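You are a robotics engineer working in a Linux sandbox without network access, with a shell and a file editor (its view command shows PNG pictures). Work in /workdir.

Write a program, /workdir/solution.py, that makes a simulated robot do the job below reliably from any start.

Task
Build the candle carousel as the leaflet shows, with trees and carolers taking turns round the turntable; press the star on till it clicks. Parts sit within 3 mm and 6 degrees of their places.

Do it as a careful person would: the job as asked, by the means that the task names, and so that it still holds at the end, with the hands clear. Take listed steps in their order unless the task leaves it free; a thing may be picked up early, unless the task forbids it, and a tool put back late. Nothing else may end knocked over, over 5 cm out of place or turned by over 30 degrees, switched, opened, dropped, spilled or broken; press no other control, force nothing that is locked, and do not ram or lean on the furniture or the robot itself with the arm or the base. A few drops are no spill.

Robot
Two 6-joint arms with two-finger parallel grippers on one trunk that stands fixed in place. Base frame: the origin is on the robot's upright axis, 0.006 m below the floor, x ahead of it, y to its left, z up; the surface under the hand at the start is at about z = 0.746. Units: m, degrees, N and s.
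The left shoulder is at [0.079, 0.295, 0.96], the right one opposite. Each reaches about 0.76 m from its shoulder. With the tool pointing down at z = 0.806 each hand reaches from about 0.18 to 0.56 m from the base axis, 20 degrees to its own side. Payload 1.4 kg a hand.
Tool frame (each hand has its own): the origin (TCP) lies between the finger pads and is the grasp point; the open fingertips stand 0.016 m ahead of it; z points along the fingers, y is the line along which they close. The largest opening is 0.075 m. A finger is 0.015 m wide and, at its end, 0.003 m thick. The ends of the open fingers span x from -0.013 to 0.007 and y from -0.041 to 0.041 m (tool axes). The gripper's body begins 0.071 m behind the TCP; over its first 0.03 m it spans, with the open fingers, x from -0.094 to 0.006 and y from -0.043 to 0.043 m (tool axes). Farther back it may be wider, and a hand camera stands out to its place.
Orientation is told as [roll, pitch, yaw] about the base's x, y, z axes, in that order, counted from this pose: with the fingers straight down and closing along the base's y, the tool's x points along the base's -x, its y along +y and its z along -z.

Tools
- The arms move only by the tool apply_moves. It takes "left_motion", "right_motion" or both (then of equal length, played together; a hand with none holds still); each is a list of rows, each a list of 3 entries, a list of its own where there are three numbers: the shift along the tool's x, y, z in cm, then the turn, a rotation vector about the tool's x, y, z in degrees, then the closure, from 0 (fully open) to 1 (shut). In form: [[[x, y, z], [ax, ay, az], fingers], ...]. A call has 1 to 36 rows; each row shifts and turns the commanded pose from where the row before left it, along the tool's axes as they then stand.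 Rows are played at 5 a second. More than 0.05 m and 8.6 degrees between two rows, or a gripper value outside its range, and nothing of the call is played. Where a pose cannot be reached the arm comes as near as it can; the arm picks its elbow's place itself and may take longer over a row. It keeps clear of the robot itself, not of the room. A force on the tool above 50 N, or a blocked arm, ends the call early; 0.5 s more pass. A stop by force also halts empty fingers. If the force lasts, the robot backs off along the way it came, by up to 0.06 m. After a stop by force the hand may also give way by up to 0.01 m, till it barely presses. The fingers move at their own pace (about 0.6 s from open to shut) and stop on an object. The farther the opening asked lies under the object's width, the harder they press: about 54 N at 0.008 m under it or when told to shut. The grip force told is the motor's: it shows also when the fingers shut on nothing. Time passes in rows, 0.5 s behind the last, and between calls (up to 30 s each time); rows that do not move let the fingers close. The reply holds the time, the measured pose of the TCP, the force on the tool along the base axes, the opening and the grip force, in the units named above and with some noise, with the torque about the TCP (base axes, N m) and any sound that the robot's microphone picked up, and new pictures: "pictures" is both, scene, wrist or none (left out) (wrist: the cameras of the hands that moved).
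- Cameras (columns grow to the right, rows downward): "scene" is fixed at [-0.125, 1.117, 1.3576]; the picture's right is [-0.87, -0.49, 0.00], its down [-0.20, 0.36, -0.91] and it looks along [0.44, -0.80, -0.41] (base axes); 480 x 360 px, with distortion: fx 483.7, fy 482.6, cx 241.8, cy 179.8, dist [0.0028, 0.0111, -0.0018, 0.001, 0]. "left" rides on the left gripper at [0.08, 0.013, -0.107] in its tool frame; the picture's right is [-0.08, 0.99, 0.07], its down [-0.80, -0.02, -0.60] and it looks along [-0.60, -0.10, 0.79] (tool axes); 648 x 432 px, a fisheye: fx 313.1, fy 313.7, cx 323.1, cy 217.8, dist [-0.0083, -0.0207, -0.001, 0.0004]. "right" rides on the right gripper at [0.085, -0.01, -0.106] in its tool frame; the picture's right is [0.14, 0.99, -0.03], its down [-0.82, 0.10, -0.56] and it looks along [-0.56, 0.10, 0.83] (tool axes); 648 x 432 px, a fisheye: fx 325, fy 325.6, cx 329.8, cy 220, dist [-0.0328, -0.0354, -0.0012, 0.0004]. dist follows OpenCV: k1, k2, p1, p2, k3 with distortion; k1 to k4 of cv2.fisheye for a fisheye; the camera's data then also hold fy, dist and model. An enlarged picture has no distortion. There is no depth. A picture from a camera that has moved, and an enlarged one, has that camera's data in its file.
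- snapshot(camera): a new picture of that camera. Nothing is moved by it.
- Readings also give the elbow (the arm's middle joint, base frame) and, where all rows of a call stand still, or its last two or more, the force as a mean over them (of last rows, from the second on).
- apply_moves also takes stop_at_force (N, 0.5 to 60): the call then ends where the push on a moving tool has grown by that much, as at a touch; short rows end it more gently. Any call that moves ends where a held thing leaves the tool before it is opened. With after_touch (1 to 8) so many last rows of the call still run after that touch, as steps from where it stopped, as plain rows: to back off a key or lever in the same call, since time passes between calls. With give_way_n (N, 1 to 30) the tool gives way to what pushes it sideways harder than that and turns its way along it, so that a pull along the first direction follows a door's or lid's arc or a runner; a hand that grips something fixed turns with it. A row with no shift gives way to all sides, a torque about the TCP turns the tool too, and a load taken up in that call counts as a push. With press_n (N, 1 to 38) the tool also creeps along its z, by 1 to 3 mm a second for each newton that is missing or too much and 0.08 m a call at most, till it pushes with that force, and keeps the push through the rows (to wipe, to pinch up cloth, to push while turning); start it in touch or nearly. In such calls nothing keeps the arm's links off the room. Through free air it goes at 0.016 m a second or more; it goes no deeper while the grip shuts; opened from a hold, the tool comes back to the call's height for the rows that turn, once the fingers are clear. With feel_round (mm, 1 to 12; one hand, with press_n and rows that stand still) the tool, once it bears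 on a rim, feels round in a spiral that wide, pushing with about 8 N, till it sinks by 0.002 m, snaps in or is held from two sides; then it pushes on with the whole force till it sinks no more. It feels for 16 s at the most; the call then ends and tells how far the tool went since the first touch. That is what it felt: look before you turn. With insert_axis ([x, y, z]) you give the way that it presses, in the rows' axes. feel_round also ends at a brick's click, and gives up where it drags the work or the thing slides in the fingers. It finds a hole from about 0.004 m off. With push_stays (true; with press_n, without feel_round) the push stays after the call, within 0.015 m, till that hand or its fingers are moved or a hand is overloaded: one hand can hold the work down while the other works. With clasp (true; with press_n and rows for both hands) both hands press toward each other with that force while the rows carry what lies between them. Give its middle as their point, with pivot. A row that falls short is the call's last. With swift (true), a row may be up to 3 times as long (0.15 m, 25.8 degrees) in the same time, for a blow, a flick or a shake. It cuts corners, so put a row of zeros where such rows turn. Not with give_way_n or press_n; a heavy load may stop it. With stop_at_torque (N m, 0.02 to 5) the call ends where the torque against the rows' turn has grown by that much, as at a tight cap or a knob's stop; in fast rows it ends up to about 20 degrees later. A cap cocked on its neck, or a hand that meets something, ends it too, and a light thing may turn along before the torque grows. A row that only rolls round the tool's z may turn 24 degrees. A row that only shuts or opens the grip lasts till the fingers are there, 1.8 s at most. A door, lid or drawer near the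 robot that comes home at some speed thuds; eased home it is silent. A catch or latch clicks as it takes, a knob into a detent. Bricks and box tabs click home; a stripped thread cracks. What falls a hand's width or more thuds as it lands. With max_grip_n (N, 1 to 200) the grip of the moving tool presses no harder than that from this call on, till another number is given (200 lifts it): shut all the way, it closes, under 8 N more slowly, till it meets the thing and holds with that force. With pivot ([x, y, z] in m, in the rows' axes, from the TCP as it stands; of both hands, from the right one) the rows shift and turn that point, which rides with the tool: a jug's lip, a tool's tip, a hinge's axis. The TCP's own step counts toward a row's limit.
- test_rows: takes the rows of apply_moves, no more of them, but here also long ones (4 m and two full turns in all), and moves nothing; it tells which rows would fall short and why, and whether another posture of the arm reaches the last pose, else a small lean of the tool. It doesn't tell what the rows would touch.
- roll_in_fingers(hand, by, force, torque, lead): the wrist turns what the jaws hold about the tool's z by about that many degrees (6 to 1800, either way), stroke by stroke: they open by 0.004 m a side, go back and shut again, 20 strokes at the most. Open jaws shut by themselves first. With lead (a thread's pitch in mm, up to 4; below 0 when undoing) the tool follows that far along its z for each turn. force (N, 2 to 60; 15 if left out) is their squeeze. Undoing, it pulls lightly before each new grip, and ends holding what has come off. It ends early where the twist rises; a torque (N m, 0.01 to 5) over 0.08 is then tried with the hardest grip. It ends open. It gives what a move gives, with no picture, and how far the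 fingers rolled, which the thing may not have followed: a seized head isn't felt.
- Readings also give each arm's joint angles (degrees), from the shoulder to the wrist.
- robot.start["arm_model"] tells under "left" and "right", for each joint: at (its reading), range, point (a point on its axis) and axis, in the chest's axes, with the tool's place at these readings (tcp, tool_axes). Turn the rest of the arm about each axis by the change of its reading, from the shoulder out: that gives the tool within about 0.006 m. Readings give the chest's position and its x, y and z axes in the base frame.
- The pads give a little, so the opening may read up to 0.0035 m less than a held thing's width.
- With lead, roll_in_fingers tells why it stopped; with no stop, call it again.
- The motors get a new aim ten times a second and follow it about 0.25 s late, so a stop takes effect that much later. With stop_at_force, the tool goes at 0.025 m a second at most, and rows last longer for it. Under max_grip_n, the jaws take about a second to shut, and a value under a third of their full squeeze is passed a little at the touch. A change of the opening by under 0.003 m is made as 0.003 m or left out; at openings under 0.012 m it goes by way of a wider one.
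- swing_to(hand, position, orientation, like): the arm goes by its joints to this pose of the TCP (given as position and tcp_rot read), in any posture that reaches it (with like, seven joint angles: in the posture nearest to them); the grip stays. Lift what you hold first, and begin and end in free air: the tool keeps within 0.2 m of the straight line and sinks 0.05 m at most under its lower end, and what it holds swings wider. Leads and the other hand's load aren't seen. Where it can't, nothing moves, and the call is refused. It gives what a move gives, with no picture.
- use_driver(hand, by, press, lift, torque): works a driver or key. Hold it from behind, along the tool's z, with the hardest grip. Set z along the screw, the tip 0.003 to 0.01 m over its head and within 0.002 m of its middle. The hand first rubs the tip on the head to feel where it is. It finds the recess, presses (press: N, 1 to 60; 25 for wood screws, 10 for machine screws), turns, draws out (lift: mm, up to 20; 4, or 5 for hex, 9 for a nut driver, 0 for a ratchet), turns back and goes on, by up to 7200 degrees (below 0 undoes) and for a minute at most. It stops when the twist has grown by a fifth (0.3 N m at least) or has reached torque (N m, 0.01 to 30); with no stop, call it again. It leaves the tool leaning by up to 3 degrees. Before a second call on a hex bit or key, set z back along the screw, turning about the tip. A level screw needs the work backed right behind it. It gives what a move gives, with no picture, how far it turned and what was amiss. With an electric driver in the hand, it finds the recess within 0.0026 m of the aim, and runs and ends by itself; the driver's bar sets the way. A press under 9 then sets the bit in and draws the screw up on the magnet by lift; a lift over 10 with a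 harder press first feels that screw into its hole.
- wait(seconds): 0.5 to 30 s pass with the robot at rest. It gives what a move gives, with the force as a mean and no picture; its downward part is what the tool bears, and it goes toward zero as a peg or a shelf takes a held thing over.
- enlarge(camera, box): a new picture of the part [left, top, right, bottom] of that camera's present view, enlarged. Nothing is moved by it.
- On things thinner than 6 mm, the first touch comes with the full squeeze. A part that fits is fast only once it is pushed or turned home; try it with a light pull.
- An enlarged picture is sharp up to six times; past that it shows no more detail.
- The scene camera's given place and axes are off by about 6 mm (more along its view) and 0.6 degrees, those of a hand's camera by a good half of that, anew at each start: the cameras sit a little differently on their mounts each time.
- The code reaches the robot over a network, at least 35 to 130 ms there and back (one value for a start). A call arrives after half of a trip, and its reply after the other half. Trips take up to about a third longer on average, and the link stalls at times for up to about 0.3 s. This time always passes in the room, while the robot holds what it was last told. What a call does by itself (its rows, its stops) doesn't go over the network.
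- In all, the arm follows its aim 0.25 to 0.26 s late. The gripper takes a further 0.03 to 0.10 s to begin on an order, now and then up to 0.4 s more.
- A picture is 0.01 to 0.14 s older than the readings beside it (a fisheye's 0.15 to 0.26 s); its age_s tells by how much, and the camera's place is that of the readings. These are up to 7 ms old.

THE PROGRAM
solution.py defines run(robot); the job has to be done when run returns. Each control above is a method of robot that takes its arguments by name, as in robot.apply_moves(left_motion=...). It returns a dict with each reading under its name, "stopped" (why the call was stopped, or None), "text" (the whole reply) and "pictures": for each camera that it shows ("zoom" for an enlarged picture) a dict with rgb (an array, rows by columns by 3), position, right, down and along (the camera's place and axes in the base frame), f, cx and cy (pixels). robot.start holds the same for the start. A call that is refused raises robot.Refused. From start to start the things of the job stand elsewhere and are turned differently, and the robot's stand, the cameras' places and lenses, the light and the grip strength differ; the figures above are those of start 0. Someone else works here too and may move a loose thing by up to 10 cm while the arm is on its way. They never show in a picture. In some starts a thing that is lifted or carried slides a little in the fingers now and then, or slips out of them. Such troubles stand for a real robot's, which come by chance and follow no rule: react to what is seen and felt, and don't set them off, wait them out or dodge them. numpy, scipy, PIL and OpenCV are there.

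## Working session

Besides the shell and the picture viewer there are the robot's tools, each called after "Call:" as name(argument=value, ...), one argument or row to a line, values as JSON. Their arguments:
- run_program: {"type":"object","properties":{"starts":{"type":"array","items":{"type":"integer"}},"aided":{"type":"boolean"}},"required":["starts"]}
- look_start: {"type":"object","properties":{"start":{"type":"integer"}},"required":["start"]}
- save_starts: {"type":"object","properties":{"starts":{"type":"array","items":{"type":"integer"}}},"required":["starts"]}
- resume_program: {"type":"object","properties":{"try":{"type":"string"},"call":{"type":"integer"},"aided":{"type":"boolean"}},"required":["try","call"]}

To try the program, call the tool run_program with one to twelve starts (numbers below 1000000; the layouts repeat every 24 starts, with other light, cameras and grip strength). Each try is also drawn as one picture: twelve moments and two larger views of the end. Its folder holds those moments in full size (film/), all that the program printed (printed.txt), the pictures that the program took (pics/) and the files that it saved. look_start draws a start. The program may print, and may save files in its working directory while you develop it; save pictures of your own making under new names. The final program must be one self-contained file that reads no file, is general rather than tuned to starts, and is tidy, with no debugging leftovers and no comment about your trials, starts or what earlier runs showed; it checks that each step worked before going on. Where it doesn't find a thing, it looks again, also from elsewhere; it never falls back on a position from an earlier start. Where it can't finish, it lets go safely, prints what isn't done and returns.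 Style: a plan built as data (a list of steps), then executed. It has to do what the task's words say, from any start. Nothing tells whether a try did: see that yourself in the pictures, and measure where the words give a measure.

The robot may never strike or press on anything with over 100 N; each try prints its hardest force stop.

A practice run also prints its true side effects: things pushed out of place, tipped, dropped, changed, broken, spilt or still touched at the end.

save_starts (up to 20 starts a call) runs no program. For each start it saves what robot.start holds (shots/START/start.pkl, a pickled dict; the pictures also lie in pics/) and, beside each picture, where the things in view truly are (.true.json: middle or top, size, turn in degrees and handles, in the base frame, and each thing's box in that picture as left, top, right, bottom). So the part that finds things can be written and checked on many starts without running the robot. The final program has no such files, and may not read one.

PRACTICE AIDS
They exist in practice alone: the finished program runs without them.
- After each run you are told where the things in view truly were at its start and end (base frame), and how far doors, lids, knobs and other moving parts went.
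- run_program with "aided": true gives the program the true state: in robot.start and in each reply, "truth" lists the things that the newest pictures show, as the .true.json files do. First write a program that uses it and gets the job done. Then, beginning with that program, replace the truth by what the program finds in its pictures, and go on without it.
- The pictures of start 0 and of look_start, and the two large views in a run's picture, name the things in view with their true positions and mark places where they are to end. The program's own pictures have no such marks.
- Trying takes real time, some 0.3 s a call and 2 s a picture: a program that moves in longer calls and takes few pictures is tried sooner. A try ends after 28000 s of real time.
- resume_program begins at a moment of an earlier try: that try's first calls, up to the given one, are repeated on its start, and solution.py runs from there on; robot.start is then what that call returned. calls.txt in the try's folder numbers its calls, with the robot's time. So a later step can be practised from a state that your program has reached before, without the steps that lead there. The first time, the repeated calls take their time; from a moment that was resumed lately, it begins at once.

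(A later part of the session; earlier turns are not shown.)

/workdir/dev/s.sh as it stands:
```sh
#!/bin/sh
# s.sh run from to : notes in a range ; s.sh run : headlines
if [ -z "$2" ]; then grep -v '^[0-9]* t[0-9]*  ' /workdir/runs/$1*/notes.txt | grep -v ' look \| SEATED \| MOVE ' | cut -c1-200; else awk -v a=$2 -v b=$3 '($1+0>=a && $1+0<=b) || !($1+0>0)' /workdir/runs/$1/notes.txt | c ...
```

Call:
run_program(
  starts=[73,74,75,89,95,96],
)

```text
start 73: the program ran to its end; ended at 865 s after 588 calls; force stops 0; side effects: none; picture: runs/030_start73/film.png
truly, at the start (base frame, m): carousel base middle [0.465, 0.076, 0.757], turned -80.0 degrees; carousel turntable middle [0.373, -0.365, 0.761], turned 52.0 degrees; green fir tree middle [0.414, 0.449, 0.767], turned -63.0 degrees; red caroler middle [0.36, 0.337, 0.77], turned -95.0 degrees; green fir tree middle [0.38, 0.232, 0.773], turned -81.0 degrees; red caroler middle [0.277, 0.386, 0.77], turned 72.0 degrees; carousel pillar middle [0.441, 0.42, 0.807], turned 83.0 degrees; carousel candle middle [0.408, 0.399, 0.779], turned 173.0 degrees; carousel pillar middle [0.471, 0.355, 0.807], turned 60.0 degrees; carousel candle middle [0.416, 0.346, 0.779], turned 28.0 degrees; carousel pillar middle [0.48, 0.302, 0.807], turned 25.0 degrees; carousel candle middle [0.425, 0.293, 0.779], turned -52.0 degrees; carousel pillar middle [0.488, 0.249, 0.807], turned -81.0 degrees; carousel candle middle [0.433, 0.24, 0.779], turned -81.0 degrees; carousel cross middle [0.387, -0.185, 0.758], turned -169.0 degrees; carousel spindle middle [0.306, 0.356, 0.819], turned 34.0 degrees
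truly, at the end (base frame, m): carousel base middle [0.434, 0.079, 0.757], turned -80.0 degrees; carousel turntable middle [0.434, 0.079, 0.779], turned 98.0 degrees; green fir tree middle [0.404, 0.075, 0.801], turned 52.0 degrees; red caroler middle [0.439, 0.05, 0.799], turned -116.0 degrees; green fir tree middle [0.463, 0.083, 0.801], turned -84.0 degrees; red caroler middle [0.43, 0.108, 0.799], turned 55.0 degrees; carousel pillar middle [0.485, 0.043, 0.818], turned 48.0 degrees; carousel candle middle [0.511, 0.093, 0.79], turned 123.0 degrees; carousel pillar middle [0.382, 0.115, 0.818], turned 9.0 degrees; carousel candle middle [0.356, 0.066, 0.79], turned 8.0 degrees; carousel pillar middle [0.397, 0.028, 0.818], turned -25.0 degrees; carousel candle middle [0.447, 0.002, 0.79], turned -86.0 degrees; carousel pillar middle [0.47, 0.131, 0.818], turned -116.0 degrees; carousel candle middle [0.421, 0.156, 0.79], turned -146.0 degrees; carousel cross middle [0.434, 0.079, 0.876], turned -170.0 degrees; carousel spindle middle [0.433, 0.079, 0.848], turned -16.0 degrees
/workdir/frozen/5edz3i/j_handling.py:382: RuntimeWarning: invalid value encountered in arccos
  note("MOVE", seat.kind.name, seat.at, move.arm.hand, move.cost, "tilt", np.arccos(-move.grip[2, 2]) / DEG, move.grips.hold.heights)
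The carousel is built.

start 74: the program ran to its end; ended at 838 s after 550 calls; force stops 0; side effects: none; picture: runs/030_start74/film.png
truly, at the start (base frame, m): carousel base middle [0.48, 0.016, 0.762], turned -73.0 degrees; carousel turntable middle [0.403, -0.316, 0.774], turned 157.0 degrees; green fir tree middle [0.364, 0.381, 0.773], turned -19.0 degrees; red caroler middle [0.358, 0.212, 0.776], turned 89.0 degrees; green fir tree middle [0.231, 0.156, 0.773], turned -95.0 degrees; red caroler middle [0.325, 0.297, 0.776], turned 120.0 degrees; carousel pillar middle [0.428, 0.345, 0.812], turned -127.0 degrees; carousel candle middle [0.396, 0.327, 0.785], turned 148.0 degrees; carousel pillar middle [0.443, 0.266, 0.812], turned 19.0 degrees; carousel candle middle [0.406, 0.274, 0.785], turned -164.0 degrees; carousel pillar middle [0.47, 0.232, 0.812], turned 46.0 degrees; carousel candle middle [0.416, 0.221, 0.785], turned 100.0 degrees; carousel pillar middle [0.48, 0.179, 0.812], turned -79.0 degrees; carousel candle middle [0.426, 0.169, 0.785], turned -79.0 degrees; carousel cross middle [0.41, -0.192, 0.764], turned 84.0 degrees; carousel spindle middle [0.285, 0.297, 0.825], turned 173.0 degrees
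truly, at the end (base frame, m): carousel base middle [0.382, 0.01, 0.762], turned -73.0 degrees; carousel turntable middle [0.383, 0.01, 0.785], turned -163.0 degrees; green fir tree middle [0.354, 0.001, 0.807], turned 116.0 degrees; red caroler middle [0.391, -0.019, 0.805], turned 31.0 degrees; green fir tree middle [0.41, 0.018, 0.807], turned -138.0 degrees; red caroler middle [0.374, 0.038, 0.805], turned 137.0 degrees; carousel pillar middle [0.438, -0.02, 0.823], turned -169.0 degrees; carousel candle middle [0.457, 0.033, 0.796], turned 121.0 degrees; carousel pillar middle [0.412, 0.065, 0.823], turned 36.0 degrees; carousel candle middle [0.359, 0.085, 0.796], turned 123.0 degrees; carousel pillar middle [0.327, 0.039, 0.823], turned 19.0 degrees; carousel candle middle [0.307, -0.013, 0.796], turned 119.0 degrees; carousel pillar middle [0.353, -0.046, 0.823], turned -62.0 degrees; carousel candle middle [0.406, -0.065, 0.796], turned -31.0 degrees; carousel cross middle [0.383, 0.01, 0.882], turned 107.0 degrees; carousel spindle middle [0.383, 0.009, 0.854], turned 145.0 degrees
The carousel is built.

start 75: the program ran to its end; ended at 892 s after 583 calls; force stops 0; side effects: none; picture: runs/030_start75/film.png
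truly, at the start (base frame, m): carousel base middle [0.416, -0.018, 0.76], turned -86.0 degrees; carousel turntable middle [0.386, -0.453, 0.765], turned 104.0 degrees; green fir tree middle [0.292, 0.344, 0.772], turned 115.0 degrees; red caroler middle [0.275, 0.195, 0.775], turned 100.0 degrees; green fir tree middle [0.201, 0.197, 0.772], turned -152.0 degrees; red caroler middle [0.292, 0.248, 0.775], turned 130.0 degrees; carousel pillar middle [0.402, 0.292, 0.812], turned 18.0 degrees; carousel candle middle [0.369, 0.299, 0.784], turned -173.0 degrees; carousel pillar middle [0.409, 0.243, 0.812], turned 54.0 degrees; carousel candle middle [0.372, 0.243, 0.784], turned -98.0 degrees; carousel pillar middle [0.432, 0.19, 0.812], turned -5.0 degrees; carousel candle middle [0.374, 0.187, 0.784], turned -177.0 degrees; carousel pillar middle [0.435, 0.135, 0.812], turned -87.0 degrees; carousel candle middle [0.377, 0.131, 0.784], turned -87.0 degrees; carousel cross middle [0.224, -0.246, 0.762], turned -169.0 degrees; carousel spindle middle [0.259, 0.284, 0.826], turned 160.0 degrees
truly, at the end (base frame, m): carousel base middle [0.389, -0.038, 0.76], turned -86.0 degrees; carousel turntable middle [0.389, -0.038, 0.784], turned -176.0 degrees; green fir tree middle [0.42, -0.035, 0.807], turned 31.0 degrees; red caroler middle [0.391, -0.068, 0.805], turned 121.0 degrees; green fir tree middle [0.358, -0.04, 0.807], turned 79.0 degrees; red caroler middle [0.387, -0.008, 0.805], turned -151.0 degrees; carousel pillar middle [0.34, 0.005, 0.824], turned -7.0 degrees; carousel candle middle [0.384, 0.044, 0.796], turned 147.0 degrees; carousel pillar middle [0.432, 0.012, 0.824], turned -1.0 degrees; carousel candle middle [0.307, -0.043, 0.796],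 turned -122.0 degrees; carousel pillar middle [0.346, -0.087, 0.824], turned -15.0 degrees; carousel candle middle [0.471, -0.032, 0.796], turned 158.0 degrees; carousel pillar middle [0.439, -0.08, 0.824], turned -95.0 degrees; carousel candle middle [0.396, -0.119, 0.796], turned -67.0 degrees; carousel cross middle [0.389, -0.037, 0.885], turned 94.0 degrees; carousel spindle middle [0.389, -0.038, 0.856], turned 166.0 degrees
The carousel is built.

start 89: the program ran to its end; ended at 912 s after 608 calls; force stops 0; side effects: none; picture: runs/030_start89/film.png
truly, at the start (base frame, m): carousel base middle [0.382, 0.01, 0.746], turned -88.0 degrees; carousel turntable middle [0.281, -0.349, 0.756], turned 0.0 degrees; green fir tree middle [0.258, 0.338, 0.763], turned 80.0 degrees; red caroler middle [0.202, 0.327, 0.761], turned 8.0 degrees; green fir tree middle [0.194, 0.167, 0.757], turned 82.0 degrees; red caroler middle [0.191, 0.366, 0.755], turned -106.0 degrees; carousel pillar middle [0.389, 0.33, 0.798], turned -51.0 degrees; carousel candle middle [0.332, 0.326, 0.77], turned 83.0 degrees; carousel pillar middle [0.372, 0.286, 0.798], turned 62.0 degrees; carousel candle middle [0.337, 0.271, 0.77], turned 1.0 degrees; carousel pillar middle [0.398, 0.221, 0.798], turned 113.0 degrees; carousel candle middle [0.341, 0.216, 0.77], turned -128.0 degrees; carousel pillar middle [0.402, 0.166, 0.798], turned -85.0 degrees; carousel candle middle [0.345, 0.162, 0.77], turned -85.0 degrees; carousel cross middle [0.295, -0.192, 0.748], turned 4.0 degrees; carousel spindle middle [0.222, 0.309, 0.811], turned 165.0 degrees
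truly, at the end (base frame, m): carousel base middle [0.382, 0.01, 0.746], turned -88.0 degrees; carousel turntable middle [0.383, 0.01, 0.769], turned 94.0 degrees; green fir tree middle [0.413, 0.013, 0.792], turned -23.0 degrees; red caroler middle [0.38, 0.041, 0.79], turned -127.0 degrees; green fir tree middle [0.353, 0.007, 0.792], turned -52.0 degrees; red caroler middle [0.385, -0.019, 0.79], turned 105.0 degrees; carousel pillar middle [0.339, -0.037, 0.809], turned -154.0 degrees; carousel candle middle [0.38, 0.09, 0.781], turned 68.0 degrees; carousel pillar middle [0.335, 0.054, 0.809], turned 2.0 degrees; carousel candle middle [0.302, 0.007, 0.781], turned -14.0 degrees; carousel pillar middle [0.426, 0.057, 0.809], turned 101.0 degrees; carousel candle middle [0.386, -0.07, 0.781], turned -129.0 degrees; carousel pillar middle [0.43, -0.034, 0.809], turned -118.0 degrees; carousel candle middle [0.463, 0.013, 0.781], turned -100.0 degrees; carousel cross middle [0.383, 0.01, 0.869], turned 2.0 degrees; carousel spindle middle [0.383, 0.01, 0.84], turned 166.0 degrees
/workdir/frozen/5edz3i/j_handling.py:382: RuntimeWarning: invalid value encountered in arccos
  note("MOVE", seat.kind.name, seat.at, move.arm.hand, move.cost, "tilt", np.arccos(-move.grip[2, 2]) / DEG, move.grips.hold.heights)
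The carousel is built.

start 95: the program ran to its end; ended at 1303 s after 695 calls; force stops 0; side effects: none; picture: runs/030_start95/film.png
truly, at the start (base frame, m): carousel base middle [0.401, 0.017, 0.749], turned -75.0 degrees; carousel turntable middle [0.35, -0.373, 0.759], turned 145.0 degrees; green fir tree middle [0.213, 0.238, 0.76], turned 8.0 degrees; red caroler middle [0.356, 0.399, 0.757], turned 36.0 degrees; green fir tree middle [0.319, 0.171, 0.765], turned -82.0 degrees; red caroler middle [0.273, 0.213, 0.763], turned 88.0 degrees; carousel pillar middle [0.405, 0.348, 0.799], turned 26.0 degrees; carousel candle middle [0.349, 0.339, 0.772], turned 109.0 degrees; carousel pillar middle [0.39, 0.307, 0.799], turned -146.0 degrees; carousel candle middle [0.357, 0.286, 0.772], turned -47.0 degrees; carousel pillar middle [0.394, 0.244, 0.799], turned 67.0 degrees; carousel candle middle [0.346, 0.219, 0.772], turned -5.0 degrees; carousel pillar middle [0.428, 0.187, 0.799], turned -82.0 degrees; carousel candle middle [0.373, 0.179, 0.772], turned -82.0 degrees; carousel cross middle [0.369, -0.215, 0.751], turned -85.0 degrees; carousel spindle middle [0.247, 0.3, 0.813], turned -174.0 degrees
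truly, at the end (base frame, m): carousel base middle [0.401, 0.017, 0.749], turned -75.0 degrees; carousel turntable middle [0.401, 0.017, 0.771], turned -146.0 degrees; green fir tree middle [0.377, 0.0, 0.794], turned -81.0 degrees; red caroler middle [0.418, -0.008, 0.792], turned -79.0 degrees; green fir tree middle [0.426, 0.033, 0.794], turned 22.0 degrees; red caroler middle [0.385, 0.041, 0.792], turned 105.0 degrees; carousel pillar middle [0.346, 0.049, 0.811], turned -17.0 degrees; carousel candle middle [0.382, 0.094, 0.783], turned 9.0 degrees; carousel pillar middle [0.433, 0.072, 0.811], turned 123.0 degrees; carousel candle middle [0.479, 0.037, 0.783], turned -76.0 degrees; carousel pillar middle [0.369, -0.038, 0.811], turned 8.0 degrees; carousel candle middle [0.325, -0.003, 0.783], turned -1.0 degrees; carousel pillar middle [0.456, -0.015, 0.811], turned -109.0 degrees; carousel candle middle [0.421, -0.06, 0.783], turned -50.0 degrees; carousel cross middle [0.402, 0.017, 0.87], turned -75.0 degrees; carousel spindle middle [0.402, 0.017, 0.841], turned 178.0 degrees
/workdir/frozen/5edz3i/j_handling.py:382: RuntimeWarning: invalid value encountered in arccos
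  note("MOVE", seat.kind.name, seat.at, move.arm.hand, move.cost, "tilt", np.arccos(-move.grip[2, 2]) / DEG, move.grips.hold.heights)
Could not put the star on the fan: the fingers missed the star.
Could not put the star on the fan: no hand can take the star to its place.
Could not put the star on the fan: no hand can take the star to its place.
Could not put the star on the fan: no hand can take the star to its place.
Could not put the star on the fan: no hand can take the star to its place.
Could not put the star on the fan: no hand can take the star to its place.
Could not put the star on the fan: no hand can take the star to its place.
Not done: put the star on the fan; press the star on till it clicks.

start 96: the program ran to its end; ended at 962 s after 646 calls; force stops 0; side effects: none; picture: runs/030_start96/film.png
truly, at the start (base frame, m): carousel base middle [0.488, 0.005, 0.762], turned -83.0 degrees; carousel turntable middle [0.325, -0.423, 0.768], turned 41.0 degrees; green fir tree middle [0.41, 0.41, 0.774], turned 41.0 degrees; red caroler middle [0.312, 0.33, 0.778], turned 40.0 degrees; green fir tree middle [0.366, 0.155, 0.781], turned -83.0 degrees; red caroler middle [0.33, 0.282, 0.778], turned 74.0 degrees; carousel pillar middle [0.464, 0.35, 0.819], turned -34.0 degrees; carousel candle middle [0.402, 0.342, 0.788], turned -60.0 degrees; carousel pillar middle [0.45, 0.286, 0.819], turned 11.0 degrees; carousel candle middle [0.388, 0.275, 0.788], turned -7.0 degrees; carousel pillar middle [0.48, 0.231, 0.819], turned -39.0 degrees; carousel candle middle [0.418, 0.223, 0.788], turned -130.0 degrees; carousel pillar middle [0.487, 0.171, 0.819], turned -83.0 degrees; carousel candle middle [0.426, 0.163, 0.788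], turned -83.0 degrees; carousel cross middle [0.356, -0.237, 0.765], turned 98.0 degrees; carousel spindle middle [0.287, 0.297, 0.833], turned -159.0 degrees
truly, at the end (base frame, m): carousel base middle [0.389, -0.015, 0.762], turned -81.0 degrees; carousel turntable middle [0.39, -0.015, 0.787], turned 101.0 degrees; green fir tree middle [0.358, -0.022, 0.813], turned 20.0 degrees; red caroler middle [0.396, -0.047, 0.81], turned -175.0 degrees; green fir tree middle [0.423, -0.009, 0.813], turned -73.0 degrees; red caroler middle [0.383, 0.017, 0.81], turned -129.0 degrees; carousel pillar middle [0.447, -0.057, 0.831], turned -56.0 degrees; carousel candle middle [0.375, 0.072, 0.8], turned -112.0 degrees; carousel pillar middle [0.348, -0.072, 0.831], turned -57.0 degrees; carousel candle middle [0.476, -0.001, 0.8], turned -60.0 degrees; carousel pillar middle [0.43, 0.042, 0.831], turned -76.0 degrees; carousel candle middle [0.302, -0.028, 0.8], turned -153.0 degrees; carousel pillar middle [0.332, 0.026, 0.831], turned -120.0 degrees; carousel candle middle [0.404, -0.102, 0.8], turned -45.0 degrees; carousel cross middle [0.39, -0.015, 0.896], turned 99.0 degrees; carousel spindle middle [0.39, -0.016, 0.865], turned -169.0 degrees
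Could not set the turntable in the bearing: the base is not where it was.
The carousel is built.
```

```bash
cd /workdir && sh dev/s.sh 030_start95 | tail -60 | cut -c1-260
```

```text
47 t88 stock 8 ((turntable 0.76) (pillar 0.75) (tree 0.75) (caroler 0.74) (pillar 0.72) (candle 0.63) (candle 0.61) (candle 0.61) (pillar 0.55) (pillar 0.53) (candle 0.52)) ()
80 t174 BASE [397.4 26.9 734.0] [0.0 0.0 0.0]
501 t824 STAGE star left 12.85 for inf hold (21.60)
510 t852 TROUBLE put the star on the fan : the fingers missed the star 
524 t874 INSPECT ((turntable 0.68 False) (caroler 0.68 False) (tree 0.47 False) (tree 0.56 False) (caroler 0.60 False) (pillar 0.68 False) (pillar 0.75 False) (pillar 0.58 False) (pillar 0.74 False) (
545 t918 stock 10 ((star 0.99)) ()
548 t926 BASE [397.2 27.3 734.0] [0.0 0.0 0.0]
548 t926 TROUBLE put the star on the fan : no hand can take the star to its place 
557 t956 INSPECT ((turntable 0.65 False) (caroler 0.73 False) (tree 0.49 False) (tree 0.59 False) (caroler 0.62 False) (pillar 0.69 False) (pillar 0.78 False) (pillar 0.63 False) (pillar 0.72 False) (
577 t999 stock 10 () ()
577 t999 BASE [397.4 26.7 734.0] [0.0 0.0 0.0]
577 t999 TROUBLE put the star on the fan : no hand can take the star to its place 
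586 t1027 INSPECT ((turntable 0.68 False) (caroler 0.69 False) (tree 0.48 False) (tree 0.64 False) (caroler 0.58 False) (pillar 0.68 False) (pillar 0.77 False) (pillar 0.61 False) (pillar 0.72 False) 
606 t1072 stock 10 () ()
606 t1072 BASE [397.3 26.8 734.0] [0.0 0.0 0.0]
606 t1072 TROUBLE put the star on the fan : no hand can take the star to its place 
615 t1098 INSPECT ((turntable 0.68 False) (caroler 0.68 False) (tree 0.49 False) (tree 0.56 False) (caroler 0.57 False) (pillar 0.70 False) (pillar 0.77 False) (pillar 0.62 False) (pillar 0.72 False) 
635 t1140 stock 10 () ()
635 t1140 BASE [397.1 26.5 734.0] [0.0 0.0 0.0]
635 t1140 TROUBLE put the star on the fan : no hand can take the star to its place 
644 t1166 INSPECT ((turntable 0.67 False) (caroler 0.70 False) (tree 0.49 False) (tree 0.58 False) (caroler 0.62 False) (pillar 0.70 False) (pillar 0.75 False) (pillar 0.62 False) (pillar 0.73 False) 
664 t1209 stock 10 () ()
664 t1209 BASE [397.3 26.5 734.0] [0.0 0.0 0.0]
664 t1209 TROUBLE put the star on the fan : no hand can take the star to its place 
673 t1236 INSPECT ((turntable 0.69 False) (caroler 0.71 False) (tree 0.51 False) (tree 0.65 False) (caroler 0.60 False) (pillar 0.69 False) (pillar 0.75 False) (pillar 0.62 False) (pillar 0.76 False) 
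693 t1281 stock 10 () ()
693 t1281 BASE [398.1 26.9 734.0] [0.0 0.0 0.0]
693 t1281 TROUBLE put the star on the fan : no hand can take the star to its place 
695 t1303 END 581 MB
```

```bash
cd /workdir && wc -l src/*.py && cat src/d_kit.py
```

```text
   129 src/a_geometry.py
    52 src/b_arm.py
   234 src/c_shapes.py
   145 src/d_kit.py
   337 src/e_pictures.py
   243 src/f_arms.py
   194 src/g_finding.py
   184 src/h_planning.py
   336 src/i_bench.py
   561 src/j_handling.py
    66 src/k_plan.py
  2481 total


# ---------------------------------------------------------------- the kit (mm, at its nominal size)

@dataclass
class Mark:
    """A colour that shows at some spots of a part and not at others.

    A spot is x, y and z in the part, a step toward the eye and a step aside.
    """
    colour: str
    inside: np.ndarray
    outside: np.ndarray


def band(colour, radius, heights, plain=()):
    """A colour all round a turned part at these heights, but not beside it or at the plain heights."""
    beside = [(0, 0, z, 0, side * (radius + 5)) for z in heights for side in (-1, 1)]
    return Mark(colour, np.array([(0, 0, z, 0.9 * radius, side * radius) for z in heights for side in (-0.4, 0.4)]),
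                np.array(beside + [(0, 0, z, 0.9 * radius, 0) for z in plain]))


def patch(colour, inside, outside):
    return Mark(colour, *(np.pad(np.reshape(spots, (-1, 3)), ((0, 0), (0, 2))) for spots in (inside, outside)))


@dataclass(frozen=True)
class Hold:
    """A way to grip a part: at some heights on its axis, where it has a width.

    facings: the hand's spins (degrees) that fit, the best one first, where not all do; stand_off: from how far (m)
    the hand comes straight at it; endwise: whether the fingers close along the axis.
    """
    heights: tuple
    width: float
    facings: tuple = ()
    stand_off: float = 75 * MM
    endwise: bool = False


@dataclass(eq=False)
class Kind:
    """A kind of part.

    holds: the first one is the best for putting it in its seat; period: the turn after which it looks the same, if it
    is not round; fallen: its lean when it has fallen over; contrast: how strongly its edges show.
    """
    name: str
    solids: list
    marks: list
    holds: list
    period: float = 0.0
    fallen: float = 90 * DEG
    contrast: float = 0.48


def octagon(width):
    return ring_of(8, width / np.cos(22.5 * DEG), 22.5 * DEG)


SOCKETS, CUPS, PEGS = ring_of(4, 68, 45 * DEG), ring_of(4, 85), ring_of(4, 32.1)
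BASE = Kind(
    "base",
    [slab(octagon(103.25), 0.4, 14.3), slab(octagon(100), 14.3, 17),
     Turned([(12.83, 17), (12.83, 30.3), (6.77, 30.3), (5.44, 28.8), (5.44, 17, 0)])]
    + [Turned([(11.47, 17), (11.47, 31.4), (7.64, 31.4), (6.29, 29.9), (6.29, 17, 0)], at) for at in SOCKETS]
    + [Turned([(15.9, 17, 0), (15.9, 17.8), (10.39, 17.8), (10.39, 31.5), (8.36, 31.5), (7.48, 30), (7.48, 17, 0)], at)
       for at in CUPS],
    [patch("wood", np.r_[ring_of(4, 35), ring_of(8, 75)] + 17 * UP, ring_of(16, 128)),
     patch("red", np.r_[ring_of(12, 102), ring_of(12, 108, 0.26)] + 8 * UP, ring_of(6, 50) + 17 * UP)],
    [Hold((26, 29), 25.7)], period=90 * DEG, fallen=0)
TURNTABLE = Kind(
    "turntable",
    [Turned([(0, 0), (3.1, 0), (5, 2.4), (5, 12.5), (47.1, 12.5), (47.1, 16.9), (46.1, 18), (9.53, 18), (9.53, 42),
             (6.73, 42), (4.47, 39.8), (4.47, 18, 0)])]
    + [Turned([(3, 18.05), (3, 24.5), (1.65, 26), (0, 26)], at) for at in PEGS],
    [patch("white", np.r_[ring_of(8, 42), ring_of(4, 28, 45 * DEG)] + 18 * UP, ring_of(12, 57) + 15 * UP),
     patch("wood", [(0, 0, 24), (0, 0, 32), (0, 0, 39)], ring_of(8, 42) + 18 * UP)],
    [Hold((31, 35), 19)], period=90 * DEG, fallen=20 * DEG)
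TREE = Kind(
    "tree",
    [Turned([(3.53, 8, 0), (3.53, 1.46), (4.94, 0), (9.46, 0), (9.46, 16), (11.9, 16), (7.15, 29), (10.45, 29),
             (5.22, 42), (7.97, 42), (1.07, 55), (0, 55)])],
    [band("green", 8, (5, 12, 19, 26, 33, 43), (-7, 66))],
    [Hold((18, 22), 23.8), Hold((27.5,), 55, (90,), endwise=True)], fallen=96 * DEG, contrast=0.31)
CAROLER = Kind(
    "caroler",
    [Turned([(3.53, 8, 0), (3.53, 1.46), (4.94, 0), (10.55, 0), (10.55, 12), (10.55, 14.8), (10.55, 23), (5.53, 26.5),
             (7.9, 30, 0), (7.9, 36.1), (8.86, 36.1), (8.86, 38.1), (6.58, 38.1), (6.58, 50), (0, 50)])],
    [band("red", 10.5, (4, 8, 18, 21), (-7, 42)), patch("dark", [(0, 0, 43), (0, 0, 48)], [(0, 0, 64)])],
    [Hold((15, 19), 21.1), Hold((25,), 50, (90, 75, 105), endwise=True)], contrast=0.35)
PILLAR = Kind(
    "pillar",
    [Turned([(0, 0), (4.2, 0), (5.8, 2), (5.8, 14.3), (7.5, 14.3, 0), (8.46, 15.5), (8.46, 19.7), (8.46, 23.4),
             (8.46, 60.5), (8.46, 70), (8.46, 103.4), (8.46, 107.1), (8.46, 113.3), (7.5, 114.5), (4.1, 114.5),
             (4.1, 122, 0), (1.7, 127.7), (0, 127.7)])],
    [band("green", 8.5, (64, 67), (48, 52, 80, 84)), band("wood", 8.5, (22, 35, 50, 80, 92, 105), (65, 65))],
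    [Hold((70, 98), 16.9)], contrast=0.34)
CROSS = Kind(
    "cross",
    [Turned([(14, 0), (14, 23.7), (6.77, 23.7), (4.62, 21.75), (4.62, 0, 0)])]
    + [Turned([(4.85, 0, 0), (11.5, 0), (11.5, 6.6), (4.85, 6.6), (4.85, 0, 0)], at) for at in SOCKETS]
    + [box((8, 60), (-6.37, 6.37), (0, 6.3), spun(angle * DEG)) for angle in range(45, 360, 90)],
    [patch("red", np.concatenate([share * SOCKETS for share in (0.3, 0.6, 0.88, 1.1)]) + 6 * UP,
           np.r_[ring_of(4, 40), ring_of(4, 60), 1.3 * SOCKETS])],
    [Hold((16, 19), 28)], period=90 * DEG, fallen=0)
SPINDLE = Kind(
    "spindle",
    [Turned([(0, 0), (2.6, 0), (3.9, 1.8, 0), (3.9, 154, 0), (2.6, 155.8), (0, 155.8)])],
    [band("dark", 3.9, np.arange(42, 155, 10), (165, 170, 175))],
    [Hold((132, 142), 7.8)], contrast=0.55)
CANDLE = Kind(
    "candle",
    [Turned([(0, 0), (5.6, 0), (7.05, 2, 0), (7.05, 60.5, 0), (1.3, 68.9), (0, 68.9)])],
    [band("white", 7, (20, 29, 38, 47, 56, 62), (-7, 82))],
    [Hold((44, 54), 14.1)])
FAN = Kind(
    "fan",
    [Turned([(4.5, 14, 0), (4.5, 2.2), (6.7, 0), (13.9, 0), (13.9, 30.3), (12.43, 32), (2.79, 32), (2.79, 39.3),
             (1.48, 40.8), (0, 40.8)])]
    + [slab([(x, side * y) for x, y in ((12, 2.9), (82.9, 16), (87.6, 12.15)) for side in (-1, 1)], -0.85, 0.85,
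            spun(angle * DEG) @ pose(9.1 * UP, turn((23.7 * DEG, 0, 0)))) for angle in range(0, 360, 45)],
    [patch("wood", ring_of(6, 40) + 10 * UP, []),
     patch("spokes", np.concatenate([ring_of(40, radius, radius) for radius in (35, 48, 61, 74)]) + 10 * UP, [])],
    [Hold((22, 25), 27.8)], period=45 * DEG, fallen=0)
STAR = Kind(
    "star",
    [Turned([(3.25, 9, 0), (3.25, 1.37), (4.86, 0), (9.13, 0), (9.13, 13.56), (1.5, 13.56, 0), (1.5, 21, 0), (0, 21)])]
    + [slab([(0, 0), (15.9, 0), 7.08 * heading(36 * DEG), 7.08 * heading(-36 * DEG)], -2.77, 2.77,
            pose(27.4 * UP) @ pitched(-90 * DEG) @ spun(angle * DEG), (0, 4)) for angle in range(0, 360, 72)],
    [band("yellow", 9, (4, 10), (-7,)),
     patch("yellow", [(0, 0, 23), (0, 0, 33), (0, -6, 29), (0, 6, 29)], [(0, 0, 50)])],
    [Hold((30,), 29.5, (0, 15, 30, 150, 165)), Hold((9,), 22, (0, 15, 30, 150, 165)),
     Hold((21.6,), 42.5, (90, 75, 60, 105, 120), endwise=True)],
    period=180 * DEG, fallen=101 * DEG, contrast=0.26)
PINCH = Hold((30,), 5.5, (90,), 42 * MM)
RACK = Kind(
    "rack",
    [box((-111, 111), (-114.5, 114.5), (0, 6)), box((78, 106), (-110, 110), (6, 18.5)),
     box((18, 46), (-110, 110), (6, 18)), box((-98, -70), (44, 72), (6, 35.5))],
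    [patch("wood", np.c_[tuple(grid((-98, -35, 35, 98), (-100, -35, 35, 100), (6,)))],
           np.concatenate([ring_of(4, 125 / np.cos(angle), angle) for angle in (-0.65, -0.25, 0.25, 0.65)]))],
    [], fallen=0, contrast=0.4)
KIT = {FAN: 1, CROSS: 1, TURNTABLE: 1, PILLAR: 4, CANDLE: 4, SPINDLE: 1, TREE: 2, CAROLER: 2, STAR: 1}
BASE_WEIGHT = 4.0
```

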